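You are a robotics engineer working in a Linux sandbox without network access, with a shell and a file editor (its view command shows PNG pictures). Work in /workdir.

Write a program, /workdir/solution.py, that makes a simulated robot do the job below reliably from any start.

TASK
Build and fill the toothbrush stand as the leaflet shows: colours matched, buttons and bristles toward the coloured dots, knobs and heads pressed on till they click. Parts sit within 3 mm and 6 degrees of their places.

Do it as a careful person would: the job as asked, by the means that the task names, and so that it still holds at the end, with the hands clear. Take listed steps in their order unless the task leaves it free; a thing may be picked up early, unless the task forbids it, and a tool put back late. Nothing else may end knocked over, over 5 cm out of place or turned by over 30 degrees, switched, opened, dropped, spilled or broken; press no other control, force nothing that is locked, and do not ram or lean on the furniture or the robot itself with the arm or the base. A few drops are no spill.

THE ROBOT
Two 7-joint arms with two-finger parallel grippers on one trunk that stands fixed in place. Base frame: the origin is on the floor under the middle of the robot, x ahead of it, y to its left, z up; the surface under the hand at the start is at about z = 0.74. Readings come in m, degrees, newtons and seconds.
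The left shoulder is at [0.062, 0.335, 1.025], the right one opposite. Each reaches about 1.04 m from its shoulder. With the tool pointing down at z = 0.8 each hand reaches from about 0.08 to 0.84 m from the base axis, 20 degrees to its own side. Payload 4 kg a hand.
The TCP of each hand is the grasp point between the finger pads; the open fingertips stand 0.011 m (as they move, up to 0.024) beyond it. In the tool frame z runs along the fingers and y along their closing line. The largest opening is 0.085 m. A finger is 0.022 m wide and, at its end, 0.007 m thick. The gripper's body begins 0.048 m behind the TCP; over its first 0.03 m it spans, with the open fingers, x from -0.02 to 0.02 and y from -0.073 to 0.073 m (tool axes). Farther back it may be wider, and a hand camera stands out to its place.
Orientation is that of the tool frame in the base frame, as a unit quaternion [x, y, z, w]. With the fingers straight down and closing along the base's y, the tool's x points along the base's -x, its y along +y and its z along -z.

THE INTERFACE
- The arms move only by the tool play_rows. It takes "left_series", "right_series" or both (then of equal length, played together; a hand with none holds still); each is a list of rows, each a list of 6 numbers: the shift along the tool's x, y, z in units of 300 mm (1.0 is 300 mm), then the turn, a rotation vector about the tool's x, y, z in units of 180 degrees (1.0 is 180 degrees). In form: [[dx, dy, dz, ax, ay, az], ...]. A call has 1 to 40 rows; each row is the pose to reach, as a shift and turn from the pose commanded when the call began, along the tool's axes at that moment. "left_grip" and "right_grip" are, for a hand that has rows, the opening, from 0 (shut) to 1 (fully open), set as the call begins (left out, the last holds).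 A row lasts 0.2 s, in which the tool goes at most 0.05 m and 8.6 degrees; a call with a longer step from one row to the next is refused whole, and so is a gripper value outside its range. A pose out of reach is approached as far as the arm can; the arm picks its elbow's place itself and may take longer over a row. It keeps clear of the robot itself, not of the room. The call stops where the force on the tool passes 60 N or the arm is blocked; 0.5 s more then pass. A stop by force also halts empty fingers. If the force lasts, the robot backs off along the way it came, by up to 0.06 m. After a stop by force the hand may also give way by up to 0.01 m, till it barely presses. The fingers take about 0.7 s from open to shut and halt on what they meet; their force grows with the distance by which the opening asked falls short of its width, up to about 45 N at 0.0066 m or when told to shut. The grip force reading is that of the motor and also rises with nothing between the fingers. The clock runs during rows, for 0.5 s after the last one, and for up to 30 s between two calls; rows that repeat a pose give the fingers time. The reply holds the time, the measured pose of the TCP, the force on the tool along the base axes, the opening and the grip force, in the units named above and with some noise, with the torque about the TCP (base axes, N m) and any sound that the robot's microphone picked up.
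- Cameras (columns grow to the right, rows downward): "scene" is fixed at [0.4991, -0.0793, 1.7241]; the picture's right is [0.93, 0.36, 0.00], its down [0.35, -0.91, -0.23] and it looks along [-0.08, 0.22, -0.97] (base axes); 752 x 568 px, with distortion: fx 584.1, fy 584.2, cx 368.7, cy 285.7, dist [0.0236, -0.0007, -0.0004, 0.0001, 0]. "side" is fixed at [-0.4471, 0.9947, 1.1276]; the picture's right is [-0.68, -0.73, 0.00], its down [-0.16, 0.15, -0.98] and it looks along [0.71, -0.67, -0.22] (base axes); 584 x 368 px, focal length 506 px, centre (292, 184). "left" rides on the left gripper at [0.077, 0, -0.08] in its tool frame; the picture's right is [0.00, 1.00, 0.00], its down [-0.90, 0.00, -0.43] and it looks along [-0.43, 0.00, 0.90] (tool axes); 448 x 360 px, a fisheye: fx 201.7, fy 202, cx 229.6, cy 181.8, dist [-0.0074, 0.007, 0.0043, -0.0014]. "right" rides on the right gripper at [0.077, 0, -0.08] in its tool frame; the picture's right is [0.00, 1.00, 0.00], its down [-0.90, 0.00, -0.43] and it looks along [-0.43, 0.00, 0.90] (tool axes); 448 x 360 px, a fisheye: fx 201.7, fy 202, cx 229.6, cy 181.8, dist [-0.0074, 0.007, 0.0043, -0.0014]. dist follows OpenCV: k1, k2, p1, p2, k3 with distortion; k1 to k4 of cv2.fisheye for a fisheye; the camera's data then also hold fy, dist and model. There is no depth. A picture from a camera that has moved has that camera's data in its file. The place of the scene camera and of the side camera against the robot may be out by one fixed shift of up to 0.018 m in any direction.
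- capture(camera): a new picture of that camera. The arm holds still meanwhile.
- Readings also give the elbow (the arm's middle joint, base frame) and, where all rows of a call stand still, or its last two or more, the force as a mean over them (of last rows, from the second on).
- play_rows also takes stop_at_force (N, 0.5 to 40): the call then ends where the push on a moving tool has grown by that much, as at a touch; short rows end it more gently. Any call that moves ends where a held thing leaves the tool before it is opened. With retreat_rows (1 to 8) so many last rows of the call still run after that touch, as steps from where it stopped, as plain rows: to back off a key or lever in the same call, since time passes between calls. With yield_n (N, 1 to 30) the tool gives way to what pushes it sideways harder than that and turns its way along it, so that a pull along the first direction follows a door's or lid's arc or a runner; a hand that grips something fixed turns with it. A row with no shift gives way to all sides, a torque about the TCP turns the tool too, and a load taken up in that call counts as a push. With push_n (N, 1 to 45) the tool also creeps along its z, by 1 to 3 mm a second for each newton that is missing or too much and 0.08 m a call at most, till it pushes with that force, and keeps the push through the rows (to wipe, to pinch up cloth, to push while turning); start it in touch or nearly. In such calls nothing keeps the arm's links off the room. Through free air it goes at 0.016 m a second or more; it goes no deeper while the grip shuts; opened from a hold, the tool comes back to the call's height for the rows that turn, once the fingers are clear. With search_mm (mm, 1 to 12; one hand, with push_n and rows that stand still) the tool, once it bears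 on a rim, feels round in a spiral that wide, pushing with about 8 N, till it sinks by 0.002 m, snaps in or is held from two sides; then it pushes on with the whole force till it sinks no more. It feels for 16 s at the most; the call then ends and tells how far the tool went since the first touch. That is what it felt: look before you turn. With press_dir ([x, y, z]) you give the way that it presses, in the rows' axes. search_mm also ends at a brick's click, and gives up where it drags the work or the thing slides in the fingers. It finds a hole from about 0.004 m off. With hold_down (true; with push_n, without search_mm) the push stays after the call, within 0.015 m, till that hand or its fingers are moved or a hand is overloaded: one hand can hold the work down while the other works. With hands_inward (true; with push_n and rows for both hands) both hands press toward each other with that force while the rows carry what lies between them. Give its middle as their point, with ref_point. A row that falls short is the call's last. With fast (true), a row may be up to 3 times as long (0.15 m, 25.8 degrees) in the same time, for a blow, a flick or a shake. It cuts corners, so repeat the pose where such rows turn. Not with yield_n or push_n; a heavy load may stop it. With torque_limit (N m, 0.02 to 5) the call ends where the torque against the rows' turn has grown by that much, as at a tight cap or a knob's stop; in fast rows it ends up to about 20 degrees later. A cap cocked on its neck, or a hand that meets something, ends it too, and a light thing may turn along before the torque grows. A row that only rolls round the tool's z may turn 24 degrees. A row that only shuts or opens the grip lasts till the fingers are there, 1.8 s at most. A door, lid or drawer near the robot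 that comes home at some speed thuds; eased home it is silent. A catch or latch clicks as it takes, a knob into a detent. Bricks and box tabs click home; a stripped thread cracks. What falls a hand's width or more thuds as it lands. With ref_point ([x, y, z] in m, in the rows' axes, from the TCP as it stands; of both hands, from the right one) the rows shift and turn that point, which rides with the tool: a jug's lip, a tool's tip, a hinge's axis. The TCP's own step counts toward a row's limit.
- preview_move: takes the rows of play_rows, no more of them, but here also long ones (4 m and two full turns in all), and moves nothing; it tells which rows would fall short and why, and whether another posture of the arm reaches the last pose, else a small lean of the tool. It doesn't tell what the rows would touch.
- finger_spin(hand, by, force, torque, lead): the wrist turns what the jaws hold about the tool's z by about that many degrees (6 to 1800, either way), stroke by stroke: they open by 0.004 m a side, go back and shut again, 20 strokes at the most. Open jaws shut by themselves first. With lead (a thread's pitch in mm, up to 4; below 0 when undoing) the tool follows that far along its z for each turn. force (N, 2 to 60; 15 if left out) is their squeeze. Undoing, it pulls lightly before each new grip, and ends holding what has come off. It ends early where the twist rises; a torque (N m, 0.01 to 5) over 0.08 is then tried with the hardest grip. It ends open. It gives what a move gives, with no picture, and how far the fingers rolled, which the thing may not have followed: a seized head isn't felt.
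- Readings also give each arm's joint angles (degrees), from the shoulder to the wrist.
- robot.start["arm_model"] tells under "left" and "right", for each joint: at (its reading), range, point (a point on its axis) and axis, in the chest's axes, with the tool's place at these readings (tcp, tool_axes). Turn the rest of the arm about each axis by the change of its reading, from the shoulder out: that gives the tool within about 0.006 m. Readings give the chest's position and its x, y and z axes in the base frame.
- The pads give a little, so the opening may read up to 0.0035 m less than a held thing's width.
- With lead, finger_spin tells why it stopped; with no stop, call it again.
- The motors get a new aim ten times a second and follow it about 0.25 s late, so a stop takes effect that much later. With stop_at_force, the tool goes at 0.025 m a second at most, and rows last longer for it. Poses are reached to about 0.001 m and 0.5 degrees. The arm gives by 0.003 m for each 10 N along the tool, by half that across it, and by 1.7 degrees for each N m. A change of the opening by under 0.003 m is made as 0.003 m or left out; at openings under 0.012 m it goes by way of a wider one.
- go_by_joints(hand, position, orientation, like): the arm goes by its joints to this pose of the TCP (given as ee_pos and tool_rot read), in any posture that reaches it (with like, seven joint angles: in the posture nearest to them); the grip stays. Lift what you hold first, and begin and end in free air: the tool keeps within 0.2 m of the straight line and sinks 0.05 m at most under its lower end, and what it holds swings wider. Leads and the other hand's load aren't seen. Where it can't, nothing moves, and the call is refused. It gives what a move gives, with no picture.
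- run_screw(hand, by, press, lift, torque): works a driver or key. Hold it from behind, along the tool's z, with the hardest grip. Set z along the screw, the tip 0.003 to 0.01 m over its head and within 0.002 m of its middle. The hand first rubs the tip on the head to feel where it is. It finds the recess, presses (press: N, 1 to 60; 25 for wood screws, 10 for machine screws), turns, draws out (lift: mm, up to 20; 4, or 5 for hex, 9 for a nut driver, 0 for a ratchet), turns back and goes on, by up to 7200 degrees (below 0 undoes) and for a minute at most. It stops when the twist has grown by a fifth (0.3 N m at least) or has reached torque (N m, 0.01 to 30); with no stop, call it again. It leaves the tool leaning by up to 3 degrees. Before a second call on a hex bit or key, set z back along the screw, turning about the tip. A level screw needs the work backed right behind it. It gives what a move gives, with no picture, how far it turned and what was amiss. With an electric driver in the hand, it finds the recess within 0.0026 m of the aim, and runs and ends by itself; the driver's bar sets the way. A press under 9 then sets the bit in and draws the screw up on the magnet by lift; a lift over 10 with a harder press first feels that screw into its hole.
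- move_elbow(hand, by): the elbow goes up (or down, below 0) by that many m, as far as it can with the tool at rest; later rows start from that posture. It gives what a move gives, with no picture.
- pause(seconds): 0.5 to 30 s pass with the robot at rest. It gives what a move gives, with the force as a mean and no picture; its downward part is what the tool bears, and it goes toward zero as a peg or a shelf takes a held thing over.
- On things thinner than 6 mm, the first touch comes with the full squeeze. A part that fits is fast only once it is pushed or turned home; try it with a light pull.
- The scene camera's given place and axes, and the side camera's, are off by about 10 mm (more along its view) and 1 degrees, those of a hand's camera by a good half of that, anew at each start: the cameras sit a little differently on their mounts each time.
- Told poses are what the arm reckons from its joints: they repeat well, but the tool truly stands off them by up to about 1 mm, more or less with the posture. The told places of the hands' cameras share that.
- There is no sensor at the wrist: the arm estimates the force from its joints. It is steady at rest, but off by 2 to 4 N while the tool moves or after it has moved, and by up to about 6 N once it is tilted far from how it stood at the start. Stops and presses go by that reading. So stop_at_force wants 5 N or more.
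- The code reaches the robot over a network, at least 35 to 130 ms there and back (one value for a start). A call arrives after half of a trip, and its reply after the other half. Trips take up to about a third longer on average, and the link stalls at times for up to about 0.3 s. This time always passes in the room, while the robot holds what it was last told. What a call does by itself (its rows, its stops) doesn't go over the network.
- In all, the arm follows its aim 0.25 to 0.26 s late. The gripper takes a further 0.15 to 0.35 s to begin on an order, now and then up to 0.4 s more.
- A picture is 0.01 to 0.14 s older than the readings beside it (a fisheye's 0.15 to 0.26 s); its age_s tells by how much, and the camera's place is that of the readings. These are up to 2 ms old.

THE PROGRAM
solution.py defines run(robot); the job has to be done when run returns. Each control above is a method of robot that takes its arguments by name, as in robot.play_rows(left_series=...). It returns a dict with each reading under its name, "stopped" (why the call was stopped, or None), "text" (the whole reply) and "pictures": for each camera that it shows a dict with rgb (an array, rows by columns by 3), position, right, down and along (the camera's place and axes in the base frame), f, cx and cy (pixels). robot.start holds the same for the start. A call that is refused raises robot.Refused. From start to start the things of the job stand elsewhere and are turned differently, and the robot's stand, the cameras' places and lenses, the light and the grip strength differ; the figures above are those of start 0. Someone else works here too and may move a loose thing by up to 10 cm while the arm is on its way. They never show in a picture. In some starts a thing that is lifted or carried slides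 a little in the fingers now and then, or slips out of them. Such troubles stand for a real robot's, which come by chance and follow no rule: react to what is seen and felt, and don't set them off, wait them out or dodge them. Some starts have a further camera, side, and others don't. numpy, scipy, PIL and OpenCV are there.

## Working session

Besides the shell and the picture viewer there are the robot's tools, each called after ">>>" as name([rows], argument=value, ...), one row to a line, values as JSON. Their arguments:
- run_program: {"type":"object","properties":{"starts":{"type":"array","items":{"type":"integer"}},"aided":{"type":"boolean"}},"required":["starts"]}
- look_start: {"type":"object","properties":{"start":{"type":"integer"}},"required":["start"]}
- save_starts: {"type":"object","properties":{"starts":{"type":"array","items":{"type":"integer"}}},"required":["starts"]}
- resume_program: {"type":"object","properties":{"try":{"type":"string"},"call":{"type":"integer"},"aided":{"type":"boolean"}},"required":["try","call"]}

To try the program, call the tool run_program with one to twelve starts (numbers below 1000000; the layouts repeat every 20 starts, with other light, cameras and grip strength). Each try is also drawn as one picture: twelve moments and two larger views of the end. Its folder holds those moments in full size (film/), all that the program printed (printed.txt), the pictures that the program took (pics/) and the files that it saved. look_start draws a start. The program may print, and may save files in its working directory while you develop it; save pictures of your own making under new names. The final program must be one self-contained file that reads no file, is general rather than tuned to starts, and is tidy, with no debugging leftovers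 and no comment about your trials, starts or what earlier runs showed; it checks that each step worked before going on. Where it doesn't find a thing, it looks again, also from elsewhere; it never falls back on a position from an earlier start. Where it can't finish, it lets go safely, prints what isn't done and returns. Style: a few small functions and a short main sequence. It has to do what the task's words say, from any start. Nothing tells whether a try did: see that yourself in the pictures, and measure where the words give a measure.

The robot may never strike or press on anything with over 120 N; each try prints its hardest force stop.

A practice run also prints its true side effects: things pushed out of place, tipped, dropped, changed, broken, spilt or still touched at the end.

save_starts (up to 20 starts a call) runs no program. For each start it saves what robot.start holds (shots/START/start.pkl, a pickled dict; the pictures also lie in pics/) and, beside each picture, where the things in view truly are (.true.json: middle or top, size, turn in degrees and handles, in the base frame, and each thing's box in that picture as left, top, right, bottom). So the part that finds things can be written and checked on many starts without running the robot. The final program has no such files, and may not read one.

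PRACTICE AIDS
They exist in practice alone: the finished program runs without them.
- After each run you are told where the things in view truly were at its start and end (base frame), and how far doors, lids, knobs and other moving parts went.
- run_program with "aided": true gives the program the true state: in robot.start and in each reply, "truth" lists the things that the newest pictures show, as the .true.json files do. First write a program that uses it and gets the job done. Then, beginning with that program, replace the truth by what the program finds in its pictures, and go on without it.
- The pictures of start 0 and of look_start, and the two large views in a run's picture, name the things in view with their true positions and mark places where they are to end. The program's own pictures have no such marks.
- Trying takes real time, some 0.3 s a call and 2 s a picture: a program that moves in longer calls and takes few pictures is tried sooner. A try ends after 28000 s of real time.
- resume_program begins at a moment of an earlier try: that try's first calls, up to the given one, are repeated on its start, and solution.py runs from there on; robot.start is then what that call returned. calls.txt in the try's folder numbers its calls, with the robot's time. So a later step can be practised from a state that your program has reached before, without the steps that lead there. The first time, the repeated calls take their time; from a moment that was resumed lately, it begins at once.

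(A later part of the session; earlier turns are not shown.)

```bash
cd /workdir && cat src/d_parts.py
```

```text
# ------------------------------------------------------------------ the parts
# Each in its own frame, in mm: origin in the middle of its foot, z up, its face toward -x.
#
# steps: its bulk as (radius, height) pairs. rest, rack: the heights of its foot and of its rack at the start.
# pinch, depth: the pads take it at that height, so far beyond the TCP. width, gape: between the shut and open pads.
# grips: the hand's yaws that suit it. period: the turn after which it is as good as before.
# seat: the height of its foot over the base's top. lead: how far above the seat it first meets the stand.
# slack: so near to its seat it is surely on its way in.

Kind = namedtuple("Kind", "steps rest rack pinch depth width gape grips period seat lead slack")
ANY, AHEAD = range(-180, 180, 15), range(-40, 41, 10)
KINDS = {
    "cup": Kind([(19, 22)], 0, 0, 17.5, 19, 38, 56, ANY, 15, -10, 10, 3.5),
    "post": Kind([(14, 82), (6, 104)], 4, 14, 67, 9, 22, 34, (-180, -90, 0, 90), 90, -10, 10, 3.5),
    "rail": Kind([(147, 10)], 0, 0, 7, 19, 44, 54, (-90, 90), 180, 72, 22, 5),
    "knob": Kind([(13, 21)], 0, 0, 13, 18, 26, 44, ANY, 15, 82, 12, 7),
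    "handle": Kind([(13, 118), (11, 133), (8, 141), (2, 158)], 4, 26, 106, 16, 26, 38, AHEAD, 360, -5.5, 88, 5),
    "head": Kind([(10, 75)], 9, 8, 68, 4, 13.5, 25.5, (0, 180), 360, 134.5, 18, 11),
    "beaker": Kind([(28, 72)], 0, 0, 70, 8, 55, 73, ANY, 15, -10, 10, 3.5),
    "timer": Kind([(15, 80)], 0, 0, 74, -4, 30, 48, ANY, 15, -10, 10, 3.5),
    "tube": Kind([(20, 110)], 0, 0, 105, -7, 35, 53, (0, 180), 360, -10, 10, 3.5),
}
TIGHT_GRIPS = {"handle": (-150, -120, -90, -65, 65, 90, 120, 150, 180), "head": (-90, 90)}  # for lack of room
LEANS = range(-40, 41, 8)
FALLEN_LEANS = [side * lean for lean in (20, 45, 50, 65, 85, 95, 115, 135, 158) for side in (-1, 1)] + [180]

# The cones that it is made of, the main one first: a colour (None for its own), and the radius and height at each end.
PROFILES = {
    "cup": [(None, 18.3, 0, 19, 22)],
    "post": [("wood", 11, 12, 11, 82), ("wood", 6, 84, 6, 104)],
    "rail": [("wood", 5, 0, 5, 10)],
    "knob": [("pale", 13, 0, 13, 19)],
    "handle": [(None, 12.7, 14, 11.7, 132), (None, 12.4, 0, 12.4, 7),
               ("pale", 10.6, 132, 8, 140), ("pale", 2.2, 145, 2.2, 157)],
    "head": [(None, 7, 0, 3.3, 50), ("pale", 6.5, 60, 6.5, 73)],
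    "beaker": [("pale", 24.9, 0, 27.5, 72)],
    "timer": [("yellow", 14.8, 0, 14.8, 12), ("yellow", 14.8, 68, 14.8, 80)],
    "tube": [("teal", 13.6, 0, 13.6, 19), ("pale", 17, 65, 20.3, 110)],
}


class Part:
    def __init__(self, name, colour=None):
        self.name, self.colour, self.kind = name, colour, KINDS[name]
        self.length, self.opening = self.kind.steps[-1][1], self.kind.gape * MM
        self.pose = self.site = self.hold = None  # hold: its pose in the frame of the hand that has it
        self.placed, self.loose, self.tried = False, name in ("knob", "head"), []

    def __str__(self):
        return f"{self.colour} {self.name}" if self.colour else self.name

    def grip(self, yaw=0, lean=0, height=None):
        """The hand's pose in its frame when it takes it at that height. A head is thicker toward its bristles."""
        middle = np.array([-2.8 * (self.name == "head" and yaw % 180 == 90), 0, height or self.kind.pinch]) * MM
        return hand_pose([*middle, yaw, lean, 0]) @ upright([0, 0, -self.kind.depth * MM])

    def grips(self, fallen):
        """Its grips as (yaw, lean, height). A fallen part may be taken by its top, its foot or from the side."""
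        if not fallen or self.name == "rail":
            yaws = *self.kind.grips, *TIGHT_GRIPS.get(self.name, ())
            return list(itertools.product(yaws, LEANS, [self.kind.pinch]))
        ends = [(lean, self.kind.pinch if abs(lean) < 90 else self.length - self.kind.pinch) for lean in FALLEN_LEANS]
        heights = np.linspace(0.2, 0.8, self.length // 25 + 1) * self.length
        sides = itertools.product((-110, -90, -70, 70, 90, 110), heights)
        return [(yaw, lean, height) for lean, height in (*ends, *sides) for yaw in ANY
                if self.name != "tube" or height < 80 or abs(lean) < 60]  # its flat end rolls out of a side grip

    def bulk(self, pose=None):
        """Points on its upper surface and round its foot."""
        pose = self.pose if pose is None else pose
        if self.name == "rail":
            return apply(pose, grid([0, 0, 10], (22, 145), 10) * MM)
        steps = [(self.kind.steps[0][0], 0), *self.kind.steps]
        rings = [ring(r * share, h, count=int(4 + r * share)) for r, h in steps for share in (0.4, 1)]
        return posed(np.vstack(rings), pose)[0]

    def probes(self):
        colour = self.colour
        return {
            "cup": rod_probes(colour, 14, 24, 3, 19) + end_probes(colour, 14, 24, 22) + end_probes(colour, -14, -24, 0),
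            "post": rod_probes("wood", 5, 18, 62, 78) + rod_probes("wood", 0, 13, 100) + end_probes("wood", 0, 12, 102),
            "rail": ([("wood", (16 * s, y, 10), (30 * s, y, 10)) for y in (-135, -52, 52, 135) for s in (-1, 1)]
                     + [("wood", (x, 139 * s, 10), (x, 153 * s, 10)) for x in (-12, 12) for s in (-1, 1)]
                     + [("wood", (0, y + 26 * np.sign(y), 10), (0, y, 10)) for y in STATIONS]),
            "knob": disc_probes("white", 8, 19, 18) + disc_probes("white", 0, 19, 20, 4),
            "handle": (rod_probes(colour, 7, 18, 45, 65, 85, 105) + rod_probes("white", 5, 14, 137)
                       + [(colour, (-12, y, 124), (0, y, 140)) for y in (-3, 3)]),
            "head": (rod_probes(colour, 1, 10, 5, 14, 24) + end_probes(colour, -2, -11, 0)
                     + rod_probes("white", 2, 14, 70)),
            "beaker": disc_probes("white", 26, 32, 72, 10) + disc_probes("white", 26, 20, 72, 10),
            "timer": disc_probes("yellow", 10, 21, 80) + end_probes("yellow", -10, -20, 2),
            "tube": (rod_probes("teal", 8, 19, 8, 30) + end_probes("teal", -9, -19, 1)
                     + rod_probes("white", 0, 27, 70, 95) + [("red", (-13, y, 18), (-9, y, 60)) for y in (-4, 4)]),
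        }[self.name]

    def likeness(self, view, poses):
        """How well the picture shows its colours at each of these poses."""
        return contrast(view, self.probes(), poses, self.name != "rail")[0]

    def body(self, eye):
        """The outline that does not depend on the way it faces."""
        return np.vstack({
            "cup": lambda: [ring(19, 22), ring(15.6, 22), arc(eye, 18.3, 0)],
            "post": lambda: [ring(4.6, 104, count=12), flanks(eye, (6, 88), (6, 102))],
            "rail": lambda: [ring(14, 10, (0, y), count=16) for y in STATIONS] + [rectangle(22, 145, 10, 10)],
            "knob": lambda: [arc(eye, 13, 0), arc(eye, -11.3, 19, 10), flanks(eye, (13.2, 0), (13.2, 15))],
            "handle": lambda: [flanks(eye, (12.4, 40), (12.5, 80), (12.75, 105), (10.6, 132)), arc(eye, 10.6, 132),
                               arc(eye, -8, 140), flanks(eye, (2.2, 145), (2.2, 157)), arc(eye, -2.2, 157.3, 3)],
            "head": lambda: [flanks(eye, (6.8, 2), (6, 20), (3.4, 45)), arc(eye, 6.8, 0)],
            "beaker": lambda: [ring(27.5, 72), ring(24.3, 72), arc(eye, 24.9, 0), flanks(eye, (24.9, 0), (27, 60))],
            "timer": lambda: [ring(14.8, 80), arc(eye, 14.8, 68), arc(eye, 14.8, 12.5), arc(eye, 14.8, 0)],
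            "tube": lambda: [arc(eye, 13.6, 0, 14), arc(eye, 13.6, 19), flanks(eye, (13.6, 0), (13.6, 16))],
        }[self.name]())

    def marks(self, eye):
        """The rest of the outline, as far as it is seen from eye: what tells the way it faces, and a held foot."""
        far = -np.sign(eye[0])
        rows = [np.empty((0, 6))]
        if self.name == "post":
            rows += [rectangle(10.5, 10.5, 82, 4)]
            for side in (upright(yaw=yaw) for yaw in range(0, 360, 90)):
                if apply(inv(side), eye)[0] > 14:
                    edges = [line((10.5, y, 12), (10.5, y, 82), 5) for y in (-10.5, 10.5)]
                    edges += [line((10.5, y - 1, 12), (10.5, y + 1, 12), 2) for y in (-8.7, 8.7)]
                    rows += [np.vstack(edges) @ np.kron(np.eye(2), side[:3, :3].T)]
        if self.name == "handle" and abs(wrap(bearing(eye) - 180)) < 65:
            rows += [badge(-12.4, 113.5, 5.2, count=12)]
        if self.name == "handle" and self.hold is not None:
            rows += [arc(eye, 12.4, 6.5), arc(eye, 12.4, 13.8), flanks(eye, (12.3, 16), (12.4, 40))]
        if self.name == "head":
            rows += [badge(-11.3, 66.3, 6.5, 90 * -far, 150, 5), badge(4.3, 66.3, 6.5, 90 * far, 150, 5)]
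            lean = unit(eye[1:] - [0, 66.3]) @ [[0, 6.5], [-6.5, 0]]
            rows += [line((-11.3, y, 66.3 + z), (4.3, y, 66.3 + z), 5) for y, z in (lean, -lean)]
        if self.name == "tube":
            rows += [line((1.4 * far, -22, 113), (1.4 * far, 22, 113), 12)]
            rows += [line((-1.4 * far, -20, 108.1), (-1.4 * far, 20, 108.1), 10)] * (self.hold is not None)
            rows += [line((0, 20.3 * side, 104), (0, 18.5 * side, 78), 4) for side in (-1, 1)]
        return np.vstack(rows)

    def outline(self, eye):
        return np.vstack([self.body(eye), self.marks(eye)])

    def stance(self, tilt, heading=0):
        """Its pose at rest with that tilt on a level surface, with the middle of its main cone over the origin."""
        _, radius, low, _, high = PROFILES[self.name][0]
        turn = rigid([0, 0, 0], Rotation.from_euler("ZY", [heading, tilt], degrees=True))
        pose = turn @ upright(-(low + high) / 2 * MM * UP)
        return raised(pose, -apply(pose, np.array([(radius, 0, 0), (radius, 0, self.length)]) * MM)[:, 2].min())

    def pivot(self, pose):
        """A level frame in its middle, with x along it if it lies."""
        return upright(apply(pose, self.length / 2 * MM * UP), bearing(pose[:3, 2 * (tilt_of(pose) == 90)]))

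    def fallen_probes(self, tilt):
        """Wood may lie on wood, so edges count too."""
        if self.name == "rail":
            return self.probes() + [("edge", (x, y, 10), (0, y + 26 * np.sign(y), 10))
                                    for y in STATIONS for x in (-22, -14, 14, 22)]
        if self.name == "post":
            return (rod_probes("wood", 7, 20, 25, 65) + rod_probes("wood", 2, 13, 97)
                    + [("wood", (0, 0, 5), (0, 0, -10))]
                    + [("edge", (-11, y, h), (-11, 0, h)) for y in (-11, 11) for h in (20, 38, 56, 74)]
                    + [("edge", (-11, y, end), (-11, y, h)) for y in (-5, 5) for end, h in ((12, 22), (82, 72))])
        probes = [("pink", (0, y, 19), (0, y, 61)) for y in (-3, 0, 3)] * (self.name == "timer")  # its sand
        for colour, r0, h0, r1, h1 in PROFILES[self.name]:
            colour = colour or self.colour
            if tilt == 180:
                return disc_probes(colour, 0.7 * r0, r0 + 6, 0) + disc_probes(colour, 9, 0, 0) * (self.name == "knob")
            for radius, height in np.linspace((r0, h0 + 3), (r1, h1 - 3), 2 + (h1 - h0) // 30):
                probes += rod_probes(colour, max(radius - 3, radius / 2), radius + 4, height)
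            probes += [(colour, (0, 0, h0 + 4), (0, 0, h0 - 4 - r0 / 2)),
                       (colour, (0, 0, h1 - 4), (0, 0, h1 + 4 + r1 / 2))]
        return probes

    def fallen_outline(self, eye):
        if self.name == "rail":
            return self.body(eye)
        rows = []
        if self.name == "post":
            faces = ((-11, -11, 11, 12, 82), (-8, -8, 8, 0, 12))
            rows += [line((x, y0, h), (x, y1, h), 4) for x, y0, y1, h0, h1 in faces for h in (h0, h1)[:1 + (h0 > 0)]]
            rows += [line((x, y, h0), (x, y, h1), 2 + h0 // 2) for x, y0, y1, h0, h1 in faces for y in (y0, y1)]
        for _, r0, h0, r1, h1 in PROFILES[self.name][self.name == "post":]:
            if self.length < 30 and eye[2] < -np.hypot(*eye[:2]):
                return np.vstack([ring(r0, h0), arc(eye, r1, h1)] + [ring(6, 0)] * (self.name == "knob"))
            cone = np.linspace((r0, h0), (r1, h1), 2 + (h1 - h0) // 30)
            profile = [(13, 0), (13, 16), (10.5, 20.5)] if self.name == "knob" else cone
            rows += [arc(eye, *profile[0], 5), arc(eye, *profile[-1], 5), flanks(eye, *profile)]
        return np.vstack(rows)


def face(views, part, pose):
    """The pose turned to where the part's marks best fit the pictures."""
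    turns = [pose @ upright(yaw=yaw) for yaw in range(0, part.kind.period, 4)]
    if part.name == "handle":
        button = [(part.colour, plain, (-12.4, 0, 113.5)) for plain in ((-11.2, 0, 125), (-12.5, 0, 94))]
        signs = [sum(contrast(view, button, turned[None])[0][0] - 0.2 for view in views
                     if abs(wrap(bearing(spot_of(pose) - view.eye) - yaw_of(turned))) < 60) for turned in turns]
        merits = sum(np.roll(signs, k) * (1 - abs(k) / 10) for k in range(-5, 6))
    else:
        merits = [sum(agreement(view, part.marks(apply(inv(turned), view.eye) / MM), turned[None])[0] for view in views)
                  for turned in turns]
    pose = turns[np.argmax(merits)]
    if part.name == "tube":
        view = max(views, key=lambda v: abs(unit(apply(inv(pose), v.eye))[0]) / norm(v.eye - spot_of(pose)))
        if (apply(inv(pose), view.eye)[0] < 0) != shows_label(view, pose):
            pose = pose @ upright(yaw=180)
    return pose


def shows_label(view, pose):
    """Whether the side of the tube that is toward the camera bears print."""
    side = np.sign(apply(inv(pose), view.eye)[0])
    patch = np.array([[(side * (110 - h) / 6, y, h) for y in range(-9, 10)] for h in range(64, 92, 2)]) * MM
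    light = sample(view.rgb[..., 0], view.project(apply(pose, patch))).mean(1)
    return np.ptp(light - np.linspace(light[0], light[-1], len(light))) > 0.12 * light.max()


def standing(views, part, spots, believed=None, rise=0.1):
    """Where the part may stand at these spots, or about rise mm higher or lower, as (merit, pose) pairs."""
    stances = [STANDING]
    if part.name == "rail":
        spots = spots[rate(views, disc_probes("wood", 6, 45, 10), spots) > 0.15]
        stances = [upright(yaw=yaw) for yaw in range(-90, 90, 3)]
    guesses = best_poses(views, part.probes(), spots, stances, part.name != "rail")
    for guess in guesses + ([] if believed is None else [believed]):
        scores = [part.likeness(view, guess[None])[0] for view in views]
        best = [views[k] for k in np.argsort(scores)[-3:]]
        pose, support = fit_pose(best, part.body, guess, (3, 3, rise, 0.05, 0.05, 3 if part.name == "rail" else 0.01))
        for _ in range(2 * (part.name in ("post", "handle", "head", "tube"))):
            pose, support = fit_pose(best, part.outline, face(best, part, pose), (2, 2, rise, 0.05, 0.05, 5))
        if support > 0.55 and max(scores) > 0.1:
            yield support + 0.5 * np.mean(np.sort(scores)[-3:]) - 10 * abs(pose[2, 3] - guess[2, 3]), pose


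def fallen_guesses(views, part, spots):
    """Rough poses in which the part may lie, lean or stand upside down at these spots."""
    colour, radius, low, _, high = PROFILES[part.name][0]
    choices = [(90, range(first, first + 90, 5)) for first in range(0, 360, 90)]
    choices += [(180, [0])] if part.length < 30 else [(25, range(0, 360, 20)), (50, range(0, 360, 12))]
    for tilt, headings in [(0, range(-90, 90, 3))] if part.name == "rail" else choices:
        height = apply(part.stance(tilt), (low + high) / 2 * MM * UP)[2] / MM
        blob = disc_probes(colour or part.colour, 0, 90 if colour == "wood" else radius + 12, height)
        probes, stances = part.fallen_probes(tilt), [part.stance(tilt, heading) for heading in headings]
        rests = np.vstack([spots, spots + 0.018 * UP]) if 0 < tilt < 90 else spots
        for guess in best_poses(views, probes, rests[rate(views, blob, rests) > 0.2], stances, colour != "wood"):
            for steps in np.outer([1, 0.4], range(-2, 3)):
                turns = [0] if tilt == 90 else 5 * steps, 12 * steps, 3 * steps if tilt in (0, 90) else [0]
                poses, _ = variants(guess, part.pivot(guess), 5 * steps, 3 * steps, 6 * steps, *turns)
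                guess = poses[rate(views, probes, ORIGIN, poses, colour != "wood").argmax()]
            yield guess


def fallen(views, part, guesses):
    """The guesses that the pictures bear out, as (merit, pose) pairs. In doubt a knob lies and the others stand."""
    for guess in guesses:
        free = 4 if len(views) > 1 else 0.3
        spread = 3, 3, free, 0.05 if lies(guess) else free, free, 4
        pose, support = fit_pose(views, part.fallen_outline, guess, spread, part.pivot(guess))
        score = rate(views, part.fallen_probes(tilt_of(guess)), ORIGIN, pose, part.name not in ("post", "rail"))[0]
        if support > 0.5 and score > 0.35:
            yield support + 0.5 * score + (0.1 if part.name == "knob" else -0.05), pose


def likeliest(choices):
    return max(choices, key=lambda choice: choice[0], default=(0, None))[1]
```

```bash
cd /workdir && grep "plan tube\|TROUBLE\|search\|inhand" runs/047_start143/log.txt | grep -v "tilt 0 > False" | sed 's/  */ /g' | cut -c1-170 | tail -42; grep -l "tilt 90 > (0" runs/*/log.txt | while read f; do grep -H "search tube" $f | tail -1 | sed 's/  */ /g'; done; cat t94.py | head -40
```

```text
 609 996 TROUBLE in set_down it slipped out of the fingers
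 621 1017 search tube [ 564.6 -255.5 756.8][ 134.6 82.7 -174.6]
 632 1034 search tube [ 564.3 -255.2 756.6][129.3 83.1 180. ]
 635 1041 TROUBLE in approach no hand can take it to its place
 635 1041 plan tube left grip [230. -40.] key -180 50 turn 90 tilt 90 > (0, array([320., 440., 740.]))
 635 1041 plan tube left grip [230. -40.] key -180 50 turn 60 tilt 90 > (0, array([320., 320., 740.]))
 635 1041 plan tube right grip [-230. -45.] key -180 45 turn 75 tilt 90 > (0, array([ 320., -320., 740.]))
 635 1041 plan tube right grip [-51. 27.] key 0 -70 turn 0 tilt 90 > (90, array([ 314., -313., 754.]))
 635 1041 plan tube right grip [-51. 27.] key 0 -70 turn 0 tilt 90 > (90, array([ 314., -313., 754.]))
 639 1054 plan tube right grip [-51. 27.] key 0 -70 turn 0 tilt 90 > (90, array([ 314., -313., 754.]))
 646 1066 TROUBLE in set_down it slipped out of the fingers
 657 1084 search tube [ 563.7 -254.9 756.2][129.1 83.8 179.9]
 671 1118 search tube [ 564. -254.9 756.4][128.9 83.9 179.6]
 674 1124 TROUBLE in approach no hand can take it to its place
 674 1124 plan tube left grip [230. -40.] key -180 50 turn 90 tilt 90 > (0, array([320., 440., 740.]))
 674 1124 plan tube left grip [230. -40.] key -180 50 turn 60 tilt 90 > (0, array([320., 320., 740.]))
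 674 1124 plan tube right grip [-230. -45.] key -180 45 turn 75 tilt 90 > (0, array([ 320., -320., 740.]))
 674 1124 plan tube right grip [-231. -26.] key -180 70 turn 0 tilt 90 > (90, array([ 314., -313., 754.]))
 674 1124 plan tube right grip [-231. -26.] key -180 70 turn 0 tilt 90 > (90, array([ 314., -313., 754.]))
 679 1141 plan tube right grip [-231. -26.] key -180 70 turn 0 tilt 90 > (90, array([ 314., -313., 754.]))
 687 1155 TROUBLE in set_down it slipped out of the fingers
 699 1177 search tube [ 577.8 -299.3 757.7][ 141. 84.4 -179.6]
 710 1194 search tube [ 577.9 -298.6 756.8][ 148.7 85.3 -171.6]
 713 1201 TROUBLE in approach no hand can take it to its place
 713 1201 plan tube left grip [230. -40.] key -180 50 turn 90 tilt 90 > (0, array([320., 440., 740.]))
 713 1201 plan tube left grip [230. -40.] key -180 50 turn 60 tilt 90 > (0, array([320., 320., 740.]))
 713 1201 plan tube right grip [-230. -45.] key -180 45 turn 75 tilt 90 > (0, array([ 320., -320., 740.]))
 713 1201 plan tube right grip [-40. 5.] key 0 -90 turn 0 tilt 90 > (90, array([ 314., -313., 754.]))
 713 1201 plan tube right grip [-40. 5.] key 0 -90 turn 0 tilt 90 > (90, array([ 314., -313., 754.]))
 717 1214 plan tube right grip [-40. 5.] key 0 -90 turn 0 tilt 90 > (90, array([ 314., -313., 754.]))
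 726 1231 inhand [-0.5 -0.1 0. ] [ 0. -0.1 -0. ]
 740 1254 search tube [ 316.9 -310.2 756.1][129.1 82.9 180. ]
 751 1271 search tube [ 316.8 -310.1 757. ][129.4 83.3 180. ]
 775 1309 TROUBLE in approach no hand can take it to its place
 775 1309 plan tube right grip [-231. -47.] key -180 50 turn 270 tilt 90 > (0, array([ 320., -440., 740.]))
 775 1309 plan tube right grip [-231. -47.] key -180 50 turn 270 tilt 90 > (0, array([ 320., -440., 740.]))
 782 1322 plan tube right grip [-230. -47.] key -180 50 turn 270 tilt 90 > (0, array([ 320., -440., 740.]))
 792 1341 inhand [0. 0. 0.] [ 0. -0. 0.]
 807 1369 search tube [ 318.9 -438.7 741.1][80.5 0. -0. ]
 821 1404 search tube [ 318.7 -438.3 741.3][80.7 0. -0. ]
 838 1439 inhand [-0.4 -0. 0.5] [ 0. -0.1 -0. ]
 861 1475 inhand [-0.1 -0. 0.3] [ 0. -0.5 -0. ]
runs/029_start36/log.txt:1037 1840 search tube [517. 99.4 754.3][ 89.6 89.1 -179.7]
runs/030_start47/log.txt: 751 1288 search tube [ 346. -163.1 750.9][-104.8 90. 179.9]
runs/031_start52/log.txt:1517 2747 search tube [578.4 -17.9 752.8][96.6 90. 5. ]
runs/031_start57/log.txt:2761 4789 search tube None
runs/035_start81/log.txt:1809 3152 search tube [319.1 439. 740.9][-65.5 0. -0. ]
runs/035_start82/log.txt:2211 3756 search tube [ 321.7 -450.7 755.1][-92.7 81.8 175.5]
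runs/038_start90/log.txt:2288 4037 search tube [ 321.7 -437. 740.7][80.7 -0. -0. ]
runs/038_start92/log.txt:1249 2137 search tube [ 614.7 -205.6 739.9][-177.4 -0. -0. ]
runs/040_start113/log.txt:1478 2711 search tube None
runs/046_start136/log.txt: 754 1242 search tube [ 306. -271.7 755.1][-30.9 87.2 179.6]
runs/047_start143/log.txt: 821 1404 search tube [ 318.7 -438.3 741.3][80.7 0. -0. ]
runs/052_start159/log.txt:1835 2816 search tube [ 571.8 -365.8 756.1][-49.6 83.3 177.3]
from syn import *
def job(s):
    rng=np.random.default_rng(s); b=synth(s); out=[]
    for p in b.parts:
        home=p.pose
        for k in range(int(sys.argv[1])*(p.name in sys.argv[2].split(','))):
            for _ in range(200):
                a=rng.uniform(0,6.3); p.pose=upright(rng.uniform(.05,.1)*np.array([np.cos(a),np.sin(a),0]))@home@upright(yaw=rng.uniform(-10,10)*(p.kind.period>15))
                if cKDTree(b.tops(p)[:,:2]).query(p.bulk()[:,:2])[0].min()>.009 and p.bulk()[:,0].min()>b.base[0,3]-.24: break
            if b.plan(p,p.pose): out.append('.'); continue
            tag='%s(%.0f,%.0f)'%(p.name,*(p.pose[:2,3]-b.base[:2,3])*1e3)
            if b.spare_place(p) is not None: out.append(' '+tag+'spare '); continue
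            w=b.way_out(p)
            if w: p.pose=upright(w[2])@p.pose; out.append(' '+tag+'push'+('+ ' if b.plan(p,p.pose) else '- ')); continue
            out.append(' '+tag+'NONE ')
        p.pose=b.goal(p)
    return '%d %s %s'%(s,(b.base[:2,3]*1e3).round(),''.join(out))
if __name__=='__main__':
    from multiprocessing import Pool
    for x in Pool(2).imap(job,range(20)): print(x,flush=True)
```

```bash
cd /workdir && ./lg 052_start159 800 1000 all | grep -v "plan tube\|fit " | head -150 | cut -c1-190
```

```text
 800 1267 r go_b [ 379.9 -400. 1099.9] F [0. 0.1 0. ] w85.0 g0 q3467 [ -3. 94. 84. 122.] ey-339 
 800 1267 TROUBLE in approach no hand can take it to its place
 801 1273 r play [ 398.8 -333.8 1055.4] F [-0.1 -2.4 -1.3] w85.0 g0 q3467 [ -6. 101. 74. 70.] ey-340 
 802 1275 r play [ 418.7 -268.5 1010.8] F [ 0.3 -3.1 -1.1] w85.0 g0 q3467 [ -8. 108. 59. 13.] ey-335 
 803 1277 r play [ 441. -192.3 959.3] F [-0.6 -2.1 0.4] w85.0 g0 q3467 [ 5. 108. 52. -63.] ey-281 
 804 1279 r play [ 466.6 -103.8 900.3] F [-0.6 -2.5 0.3] w85.0 g0 q3467 [ 18. 88. 66. -126.] ey-149 
 805 1280 r play {'right_grip': 0.624} [ 466.5 -103.9 900.3] F [-0.6 -2.4 0.3] w53.0 g0 q3467 [ 18. 88. 66. -126.] ey-149 
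 807 1282 view 139 right
 808 1283 r play [ 468.1 -103.9 900.4] F [-1. -2.2 -0.2] w53.0 g0 q3467 [ 17. 87. 66. -126.] ey-149 
 809 1284 r play {'right_grip': 0.624} [ 468.1 -103.9 900.5] F [-0.9 -2.2 -0.2] w53.0 g0 q3467 [ 17. 87. 66. -126.] ey-149 
 810 1285 r play [ 468.1 -103.9 900.4] F [-0.9 -2.1 -0.2] w53.0 g0 q3467 [ 17. 87. 66. -126.] ey-149 
 811 1290 r play {'stop_at_force': 7} [ 467.5 -103.6 790.6] F [ 0.2 -0.8 0.7] w53.0 g0 q3467 [ 16. 93. 51. -126.] ey-112 
 812 1291 r play {'stop_at_force': 7} [ 467.7 -103.4 779. ] F [-1.4 -2.5 2.5] w53.0 g0 q3467 [ 16. 93. 50. -126.] ey-107 ['stopped in row 3 (right hand): TOUCH']
 812 1291 gap 3.5
 813 1292 r play {'stop_at_force': 7} [ 467.7 -103.4 778.8] F [-1.9 -2.6 7.5] w53.4 g0 q3467 [ 17. 94. 49. -126.] ey-107 
 813 1292 gap 3.3
 813 1292 descend blocked [ 468. -104. 775. -270.7 15.5 -0.7]
 813 1292 TROUBLE in take something is in the fingers' way
 813 1292 PRINT tube: something is in the fingers' way
 814 1294 r play {'right_grip': 0.769} [ 466.2 -103.8 777.7] F [-2.5 -3.5 -0.5] w65.1 g0 q3467 [ 17. 94. 49. -126.] ey-107 
 815 1297 r play [ 467.6 -103.2 1059.2] F [-0.2 -1.8 0.2] w65.1 g0 q3467 [ 20. 70. 91. -121.] ey-182 
 816 1310 r go_b [ 380.1 -400.2 1099.6] F [ 0.4 0.3 -2.2] w65.1 g0 q3467 [ 6. 94. 84. 123.] ey-337 
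 816 1310 TROUBLE in approach no hand can take it to its place
 817 1316 r play [ 409.3 -300. 1033.5] F [ 0.8 -2.5 0.2] w65.1 g0 q3467 [ -7. 101. 72. 99.] ey-338 
 818 1318 r play [ 442.9 -184. 955.1] F [ 0.6 -2.7 -0.1] w65.1 g0 q3467 [-10. 102. 58. 74.] ey-311 
 819 1320 r play [ 467.5 -101.7 899.5] F [ 0.2 -2.2 -1.9] w65.1 g0 q3467 [-10. 98. 51. 60.] ey-265 
 820 1321 r play {'right_grip': 0.624} [ 467.5 -101.3 901. ] F [ 0.3 -2.6 -2.1] w53.0 g0 q3467 [-10. 98. 51. 60.] ey-267 
 822 1322 view 140 right
 823 1324 r play [ 467. -100.1 900.7] F [ 0.4 -2.3 -2.3] w53.0 g0 q3467 [-10. 98. 51. 60.] ey-266 
 824 1324 r play {'right_grip': 0.624} [ 466.9 -100.3 900.6] F [ 0.4 -2.3 -2.3] w53.0 g0 q3467 [-10. 98. 51. 60.] ey-266 
 825 1325 r play [ 467. -100.3 900.7] F [ 0.3 -2.3 -2.3] w53.0 g0 q3467 [-10. 98. 51. 60.] ey-266 
 826 1330 r play {'stop_at_force': 7} [ 467. -100.7 793.6] F [ 0.3 -0.8 0.3] w53.0 g0 q3467 [ -9. 104. 34. 59.] ey-241 
 827 1332 r play {'stop_at_force': 7} [ 467.6 -100.6 777.4] F [-1.5 -2.1 6.1] w53.4 g1 q3467 [ -9. 105. 31. 59.] ey-236 
 827 1332 gap 3.2
 828 1332 r play {'stop_at_force': 7} [ 467.4 -100.6 777.4] F [-1.5 -2.1 5.8] w53.4 g0 q3467 [ -8. 105. 31. 59.] ey-236 
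 828 1332 gap 3.2
 828 1332 descend blocked [ 467. -101. 774. -90.2 4.6 0.7]
 828 1332 TROUBLE in take something is in the fingers' way
 828 1332 PRINT tube: something is in the fingers' way
 829 1334 r play {'right_grip': 0.769} [ 466. -100.6 776.3] F [-2.1 -1.3 -2. ] w65.1 g0 q3467 [ -8. 105. 31. 59.] ey-235 
 830 1336 r play [ 466.6 -101.9 1060.9] F [-0.5 -0.6 -0.9] w65.1 g0 q3467 [-13. 80. 78. 60.] ey-292 
 831 1340 r go_b [ 379.5 -399.8 1099.6] F [ 2.2 0.1 -1.6] w65.1 g0 q3467 [ -0. 95. 83. 122.] ey-338 
 831 1340 TROUBLE in approach no hand can take it to its place
 832 1346 r play [ 397. -336.6 1062.1] F [-1. -1.9 0.1] w65.1 g0 q3467 [ -3. 100. 76. 74.] ey-338 
 833 1348 r play [ 418. -264.4 1018.7] F [ 0. -1.6 0. ] w65.1 g0 q3467 [ -6. 106. 62. 15.] ey-333 
 834 1350 r play [ 438. -190.6 975.6] F [-0.4 -2.2 0.1] w65.1 g0 q3467 [ -5. 107. 54. -56.] ey-301 
 835 1352 r play [ 462.2 -108.2 926. ] F [-0.9 -1.9 0.6] w65.1 g0 q3467 [ 6. 91. 65. -119.] ey-192 
 836 1353 r play [467.3 -87.4 913.5] F [-1.2 -2.7 1.1] w65.1 g0 q3467 [ 9. 84. 70. -130.] ey-163 
 837 1354 r play {'right_grip': 0.624} [467.6 -87. 913.9] F [-0.7 -2.4 0.6] w53.0 g0 q3467 [ 9. 84. 70. -130.] ey-163 
 839 1355 view 141 right
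 840 1357 r play [ 468.2 -104.5 901. ] F [-1.1 -0.4 -1.9] w53.0 g0 q3467 [ 9. 87. 66. -129.] ey-168 
 841 1358 r play {'right_grip': 0.624} [ 468.1 -104.3 900.8] F [-1.1 -0.4 -2. ] w53.0 g0 q3467 [ 9. 87. 66. -129.] ey-168 
 842 1359 r play [ 468.1 -104.3 900.9] F [-1.1 -0.4 -2. ] w53.0 g0 q3467 [ 9. 87. 66. -129.] ey-168 
 843 1364 r play {'stop_at_force': 7} [ 467.2 -103.4 790.2] F [ 0.3 -0.5 1.9] w53.0 g0 q3467 [ 10. 93. 51. -131.] ey-129 
 844 1365 r play {'stop_at_force': 7} [ 467.7 -103. 778.8] F [-1.5 -2.6 7.7] w53.0 g0 q3467 [ 10. 94. 49. -132.] ey-124 
 844 1365 gap 3.3
 845 1366 r play {'stop_at_force': 7} [ 467.8 -103. 778.7] F [-1.4 -2.4 7.7] w53.0 g0 q3467 [ 10. 94. 49. -132.] ey-124 
 845 1366 gap 3.2
 845 1366 descend blocked [ 468. -104. 775. -270.6 15.4 -0.7]
 845 1366 TROUBLE in take something is in the fingers' way
 845 1366 PRINT tube: something is in the fingers' way
 846 1367 r play {'right_grip': 0.765} [ 466.2 -103.8 777.6] F [-2. -2.3 -1.7] w65.1 g0 q3467 [ 10. 94. 49. -132.] ey-123 
 847 1370 r play [ 467.4 -103.1 1059.9] F [-0.4 -2.4 0.4] w65.1 g0 q3467 [ 12. 70. 91. -124.] ey-195 
 848 1384 r go_b [ 380.1 -399.5 1100.3] F [ 0. -1.8 -1.5] w65.1 g0 q3467 [ 2. 94. 84. 122.] ey-338 
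 848 1384 TROUBLE in approach no hand can take it to its place
 849 1390 r play [ 399.4 -332.9 1055.3] F [-0.3 -2. -0.6] w65.1 g0 q3467 [-2. 99. 76. 65.] ey-336 
 850 1392 r play [ 422.2 -256.6 1003.7] F [-0.5 -0.3 0.6] w65.1 g0 q3467 [ -1. 100. 69. 2.] ey-319 
 851 1394 r play [ 445.3 -179.2 951.6] F [-0.2 -1.8 -1. ] w65.1 g0 q3467 [ 5. 99. 62. -54.] ey-277 
 852 1396 r play [ 467.5 -101. 900.2] F [ 0. -1.2 -0.5] w65.1 g0 q3467 [ 15. 99. 52. -105.] ey-213 
 853 1397 r play {'right_grip': 0.624} [ 467.5 -101.2 900.2] F [ 0. -1.2 -0.5] w53.0 g0 q3467 [ 15. 99. 52. -105.] ey-213 
 855 1398 view 142 right
 856 1400 r play [ 467.2 -102.1 900.2] F [ 0.7 -0.2 -0.5] w53.0 g0 q3467 [ 15. 99. 52. -105.] ey-214 
 857 1400 r play {'right_grip': 0.624} [ 467.2 -102.1 900.1] F [ 0.6 -0.2 -0.6] w53.0 g0 q3467 [ 15. 99. 52. -105.] ey-214 
 858 1401 r play [ 467.2 -102.1 900.1] F [ 0.7 -0.2 -0.5] w53.0 g0 q3467 [ 15. 99. 52. -105.] ey-214 
 859 1406 r play {'stop_at_force': 7} [ 467.7 -101.6 793.7] F [ 0.4 -0.5 0.7] w53.0 g0 q3467 [ 10. 105. 36. -101.] ey-189 
 860 1408 r play {'stop_at_force': 7} [ 466.9 -101.7 777.7] F [ 0.1 -1.3 0.1] w53.0 g0 q3467 [ 10. 105. 33. -100.] ey-185 ['stopped in row 4 (right hand): TOUCH']
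 860 1408 gap 3.5
 861 1409 r play {'stop_at_force': 7} [ 468.5 -101.1 777.1] F [-1.4 -2.5 6.6] w53.4 g1 q3467 [ 10. 105. 33. -101.] ey-182 
 861 1409 gap 2.9
 862 1410 r play {'right_grip': np.float64(0.353)} [ 468.4 -101.9 775.9] F [ 0.6 -1. 4.8] w30.4 g3 q3467 [ 10. 105. 33. -100.] ey-184 
 863 1412 r play {'right_grip': np.float64(0.312)} [ 468.4 -101.4 775.7] F [ 0.6 -2. 4.3] w28.9 g10 q3467 [ 10. 105. 33. -100.] ey-183 
 864 1414 r play {'right_grip': np.float64(0.271)} [ 468.4 -101.2 775.7] F [ 0.6 -1.9 4.2] w27.7 g24 q3467 [ 10. 105. 33. -100.] ey-183 
 865 1415 r play [ 467.6 -101.2 869.6] F [ 0.6 -1.1 -2. ] w21.8 g0 q3467 [ 14. 101. 47. -104.] ey-205 ['stopped in row 3 (right hand): the held thing left the tool']
 865 1415 TROUBLE in set_down it slipped out of the fingers
 866 1416 r play [ 467.4 -101.8 1060.7] F [ 0.1 0.1 -2.2] w21.8 g0 q3467 [ 17. 80. 78. -111.] ey-245 
 867 1418 r play {'right_grip': 1.0} [ 467.6 -101.8 1060.6] F [ 0.1 -0.2 -1.5] w85.0 g0 q3467 [ 17. 80. 78. -111.] ey-245 
 868 1420 r play [ 444.7 -81.6 1060.2] F [ 0.4 -1.5 -0.9] w85.0 g0 q3467 [ 4. 77. 83. -54.] ey-250 
 869 1423 r play [ 417.8 -58.5 1060. ] F [ 1.5 -2. -0.2] w85.0 g0 q3467 [-11. 78. 83. 6.] ey-260 
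 870 1426 r play [ 391.7 -35.7 1059.9] F [-0.4 -1.9 -0.9] w85.0 g0 q3467 [-26. 80. 81. 68.] ey-276 
 871 1427 r play [ 384.1 -29.5 1059.5] F [ 1.4 -0.8 -0.6] w85.0 g0 q3467 [-31. 81. 81. 86.] ey-280 
 873 1428 view 143 right
 874 1430 r play [ 463.7 -36.8 1060.2] F [-1.3 -0.7 -0.7] w85.0 g0 q3467 [-19. 69. 85. 48.] ey-254 
 875 1433 r play [ 563.8 -47.8 1059.7] F [-1.5 -1.4 -0.8] w85.0 g0 q3467 [-4. 48. 93. -1.] ey-213 
 876 1434 r play [ 563.5 -47.7 1059.9] F [-1.4 -1.7 -0.5] w85.0 g0 q3467 [-4. 48. 93. -1.] ey-213 
 878 1435 view 144 right
 879 1438 r play [ 515.5 -147. 1060.3] F [ 0.4 0.4 -1.6] w85.0 g0 q3467 [ 10. 72. 83. -56.] ey-252 
 880 1440 r play [ 485.1 -210.1 1059.8] F [ 0.1 1. -1.3] w85.0 g0 q3467 [ 20. 82. 80. -90.] ey-269 
 882 1441 view 145 right
 882 1441 search tube [476.5 -48.6 756.4][ 85.6 84.8 -178.3]
 883 1443 r play [ 485.2 -209.9 1059.8] F [ 0. 0.9 -1.2] w85.0 g0 q3467 [ 20. 82. 80. -90.] ey-269 
 884 1444 r play {'right_grip': 1.0} [ 485.2 -209.9 1059.8] F [ 0.1 0.9 -1.3] w85.0 g0 q3467 [ 20. 82. 80. -90.] ey-269 
 885 1446 r play [ 502. -141. 939.5] F [ 0.1 -0.8 0.7] w85.0 g0 q3467 [ 13. 89. 63. -68.] ey-228 
 887 1447 view 146 right
 888 1449 r play [498.6 -90.7 949.2] F [ 0. -2.4 -1.9] w85.0 g0 q3467 [ -4. 84. 66. -13.] ey-241 
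 889 1451 r play [496.5 -60.4 954.8] F [ 0. -1.1 -1.4] w85.0 g0 q3467 [-14. 80. 68. 20.] ey-246 
 891 1452 view 147 right
 892 1455 r play [455.8 -74.6 946.7] F [ 1.5 -0.3 -1.1] w85.0 g0 q3467 [-29. 90. 64. 69.] ey-287 
 893 1457 r play [424.3 -84.9 939.8] F [ 1.2 -1.1 -0.8] w85.0 g0 q3467 [-41. 96. 62. 105.] ey-315 
 895 1458 view 148 right
 895 1458 search tube [476.4 -48. 757.8][ 79.3 80.2 176.3]
 895 1458 PRINT tube: it slipped out of the fingers
 896 1461 r play {'right_grip': 1.0} [424.3 -84.9 939.7] F [ 1.3 -1.2 -0.7] w85.0 g0 q3467 [-41. 96. 62. 105.] ey-315 
 897 1462 r play [ 423.8 -84.7 1060.4] F [-0.5 -1.5 -0.9] w85.0 g0 q3467 [-44. 81. 82. 110.] ey-324 
 898 1465 r go_b [ 379.8 -400.3 1100. ] F [ 0.3 0. -1.8] w85.0 g0 q3467 [ -4. 94. 84. 122.] ey-340 
 898 1465 ===== beaker [386.2 234.2 748.3][ 0. 0. -0.]
 898 1465 plan beaker left grip [ 0. -8.] key 0 -8 turn 0 tilt 0 > False
 899 1467 r play [ 379.8 -400. 1099.8] F [-0.1 -0.2 -1.8] w85.0 g0 q3467 [ -4. 94. 84. 122.] ey-340 
 900 1468 r go_b [ 379.8 -400. 1099.8] F [-0.1 -0.2 -1.7] w85.0 g0 q3467 [ -4. 94. 84. 122.] ey-340 
 901 1471 l play [ 385.4 233.8 1012.4] F [ 0.3 1. -0.7] w85.0 g0 q3467 [ -8. 112. 58. 159.] ey333 
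 902 1472 l play {'left_grip': 0.859} [ 385.4 234. 1012.4] F [ 0.2 1. -0.7] w73.3 g0 q3467 [ -8. 112. 58. 159.] ey333 
 904 1473 view 149 left
 904 1473 plan beaker left grip [15. -8.] key 15 -8 turn -15 tilt 0 > False
 905 1475 l play [ 384.8 234.2 1012.5] F [ 1.9 -0.9 -0.8] w73.3 g0 q3467 [ -8. 112. 60. 142.] ey332 
 906 1476 l play {'left_grip': 0.859} [ 384.9 234.2 1012.6] F [ 2. -0.9 -0.8] w73.3 g0 q3467 [ -8. 112. 60. 142.] ey332 
 907 1477 l play {'left_grip': 0.859} [ 384.8 234.3 1012.6] F [ 2. -1. -0.5] w73.3 g0 q3467 [ -8. 112. 60. 142.] ey332 
 908 1478 l play [ 384.9 234.2 1012.6] F [ 2. -1. -0.6] w73.3 g0 q3467 [ -8. 112. 60. 142.] ey332 
 910 1479 view 150 left
 910 1479 ===== timer [386.4 70. 748.3][90.1 0. 0. ]
 910 1479 plan timer right grip [ 0. -16.] key -90 -16 turn 90 tilt 0 > False
 911 1481 l play [ 384.6 234.3 1060.7] F [ 0.9 -0.4 -1.6] w73.3 g0 q3467 [ -8. 105. 69. 143.] ey336 
 912 1483 l go_b [ 379.5 400.4 1100. ] F [ 0.5 -2.7 -1.9] w73.3 g0 q3467 [ 9. 95. 84. 123.] ey337 
 913 1486 r play [ 382.2 -232.9 1068.8] F [ 0.8 -0.5 -0.4] w85.0 g0 q3467 [-21. 100. 75. 111.] ey-335 
 914 1488 r play [ 386.4 2.9 1025.4] F [-0.9 -2.7 -0.9] w85.0 g0 q3467 [-34. 89. 70. 100.] ey-261 
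 915 1489 r play [ 386.9 69.3 1012.7] F [-0.3 -1.2 0.2] w85.0 g0 q3467 [-35. 84. 69. 102.] ey-221 
 916 1491 r play {'right_grip': 0.565} [ 387.2 70.1 1012.7] F [-0.8 -1.6 -0.6] w48.4 g0 q3467 [-35. 84. 69. 102.] ey-220 
 918 1492 view 151 right
 918 1492 plan timer right grip [ 0. -16.] key -90 -16 turn 90 tilt 0 > False
 919 1494 r play [ 387.2 70. 1012.6] F [-0.8 -1.6 -0.5] w48.4 g0 q3467 [-35. 84. 69. 102.] ey-221 
 920 1495 r play {'right_grip': 0.565} [ 387.2 70. 1012.6] F [-0.8 -1.6 -0.5] w48.4 g0 q3467 [-35. 84. 69. 102.] ey-221 
 921 1496 r play {'right_grip': 0.565} [ 387.2 70. 1012.6] F [-0.7 -1.7 -0.5] w48.4 g0 q3467 [-35. 84. 69. 102.] ey-221 
 922 1497 r play [ 387.2 70. 1012.6] F [-0.7 -1.6 -0.6] w48.4 g0 q3467 [-35. 84. 69. 102.] ey-221 
 924 1498 view 152 right
 924 1498 ===== tube [476.4 -48. 757.8][ 79.3 80.2 176.3]
 924 1498 TROUBLE in approach no hand can take it to its place
 925 1505 r play [ 435.1 -15.4 1009.6] F [-0.5 0.5 -1.6] w48.4 g0 q3467 [-26. 79. 76. 75.] ey-252 
 926 1507 r play [472. -84.9 915.4] F [-0.2 0. -1.1] w48.4 g0 q3467 [-18. 98. 49. 54.] ey-291 
 927 1508 r play {'right_grip': 0.624} [472.5 -83.9 915.3] F [-0.5 0. -0.3] w53.0 g0 q3467 [-18. 98. 49. 54.] ey-291 
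 929 1509 view 153 right
 930 1511 r play [471.6 -84.8 914.6] F [ 0.4 0. -0.3] w53.0 g0 q3467 [-18. 98. 49. 55.] ey-292 
 931 1512 r play {'right_grip': 0.624} [471.7 -84.7 914.7] F [ 0.4 0. -0.3] w53.0 g0 q3467 [-18. 98. 49. 55.] ey-292 
```

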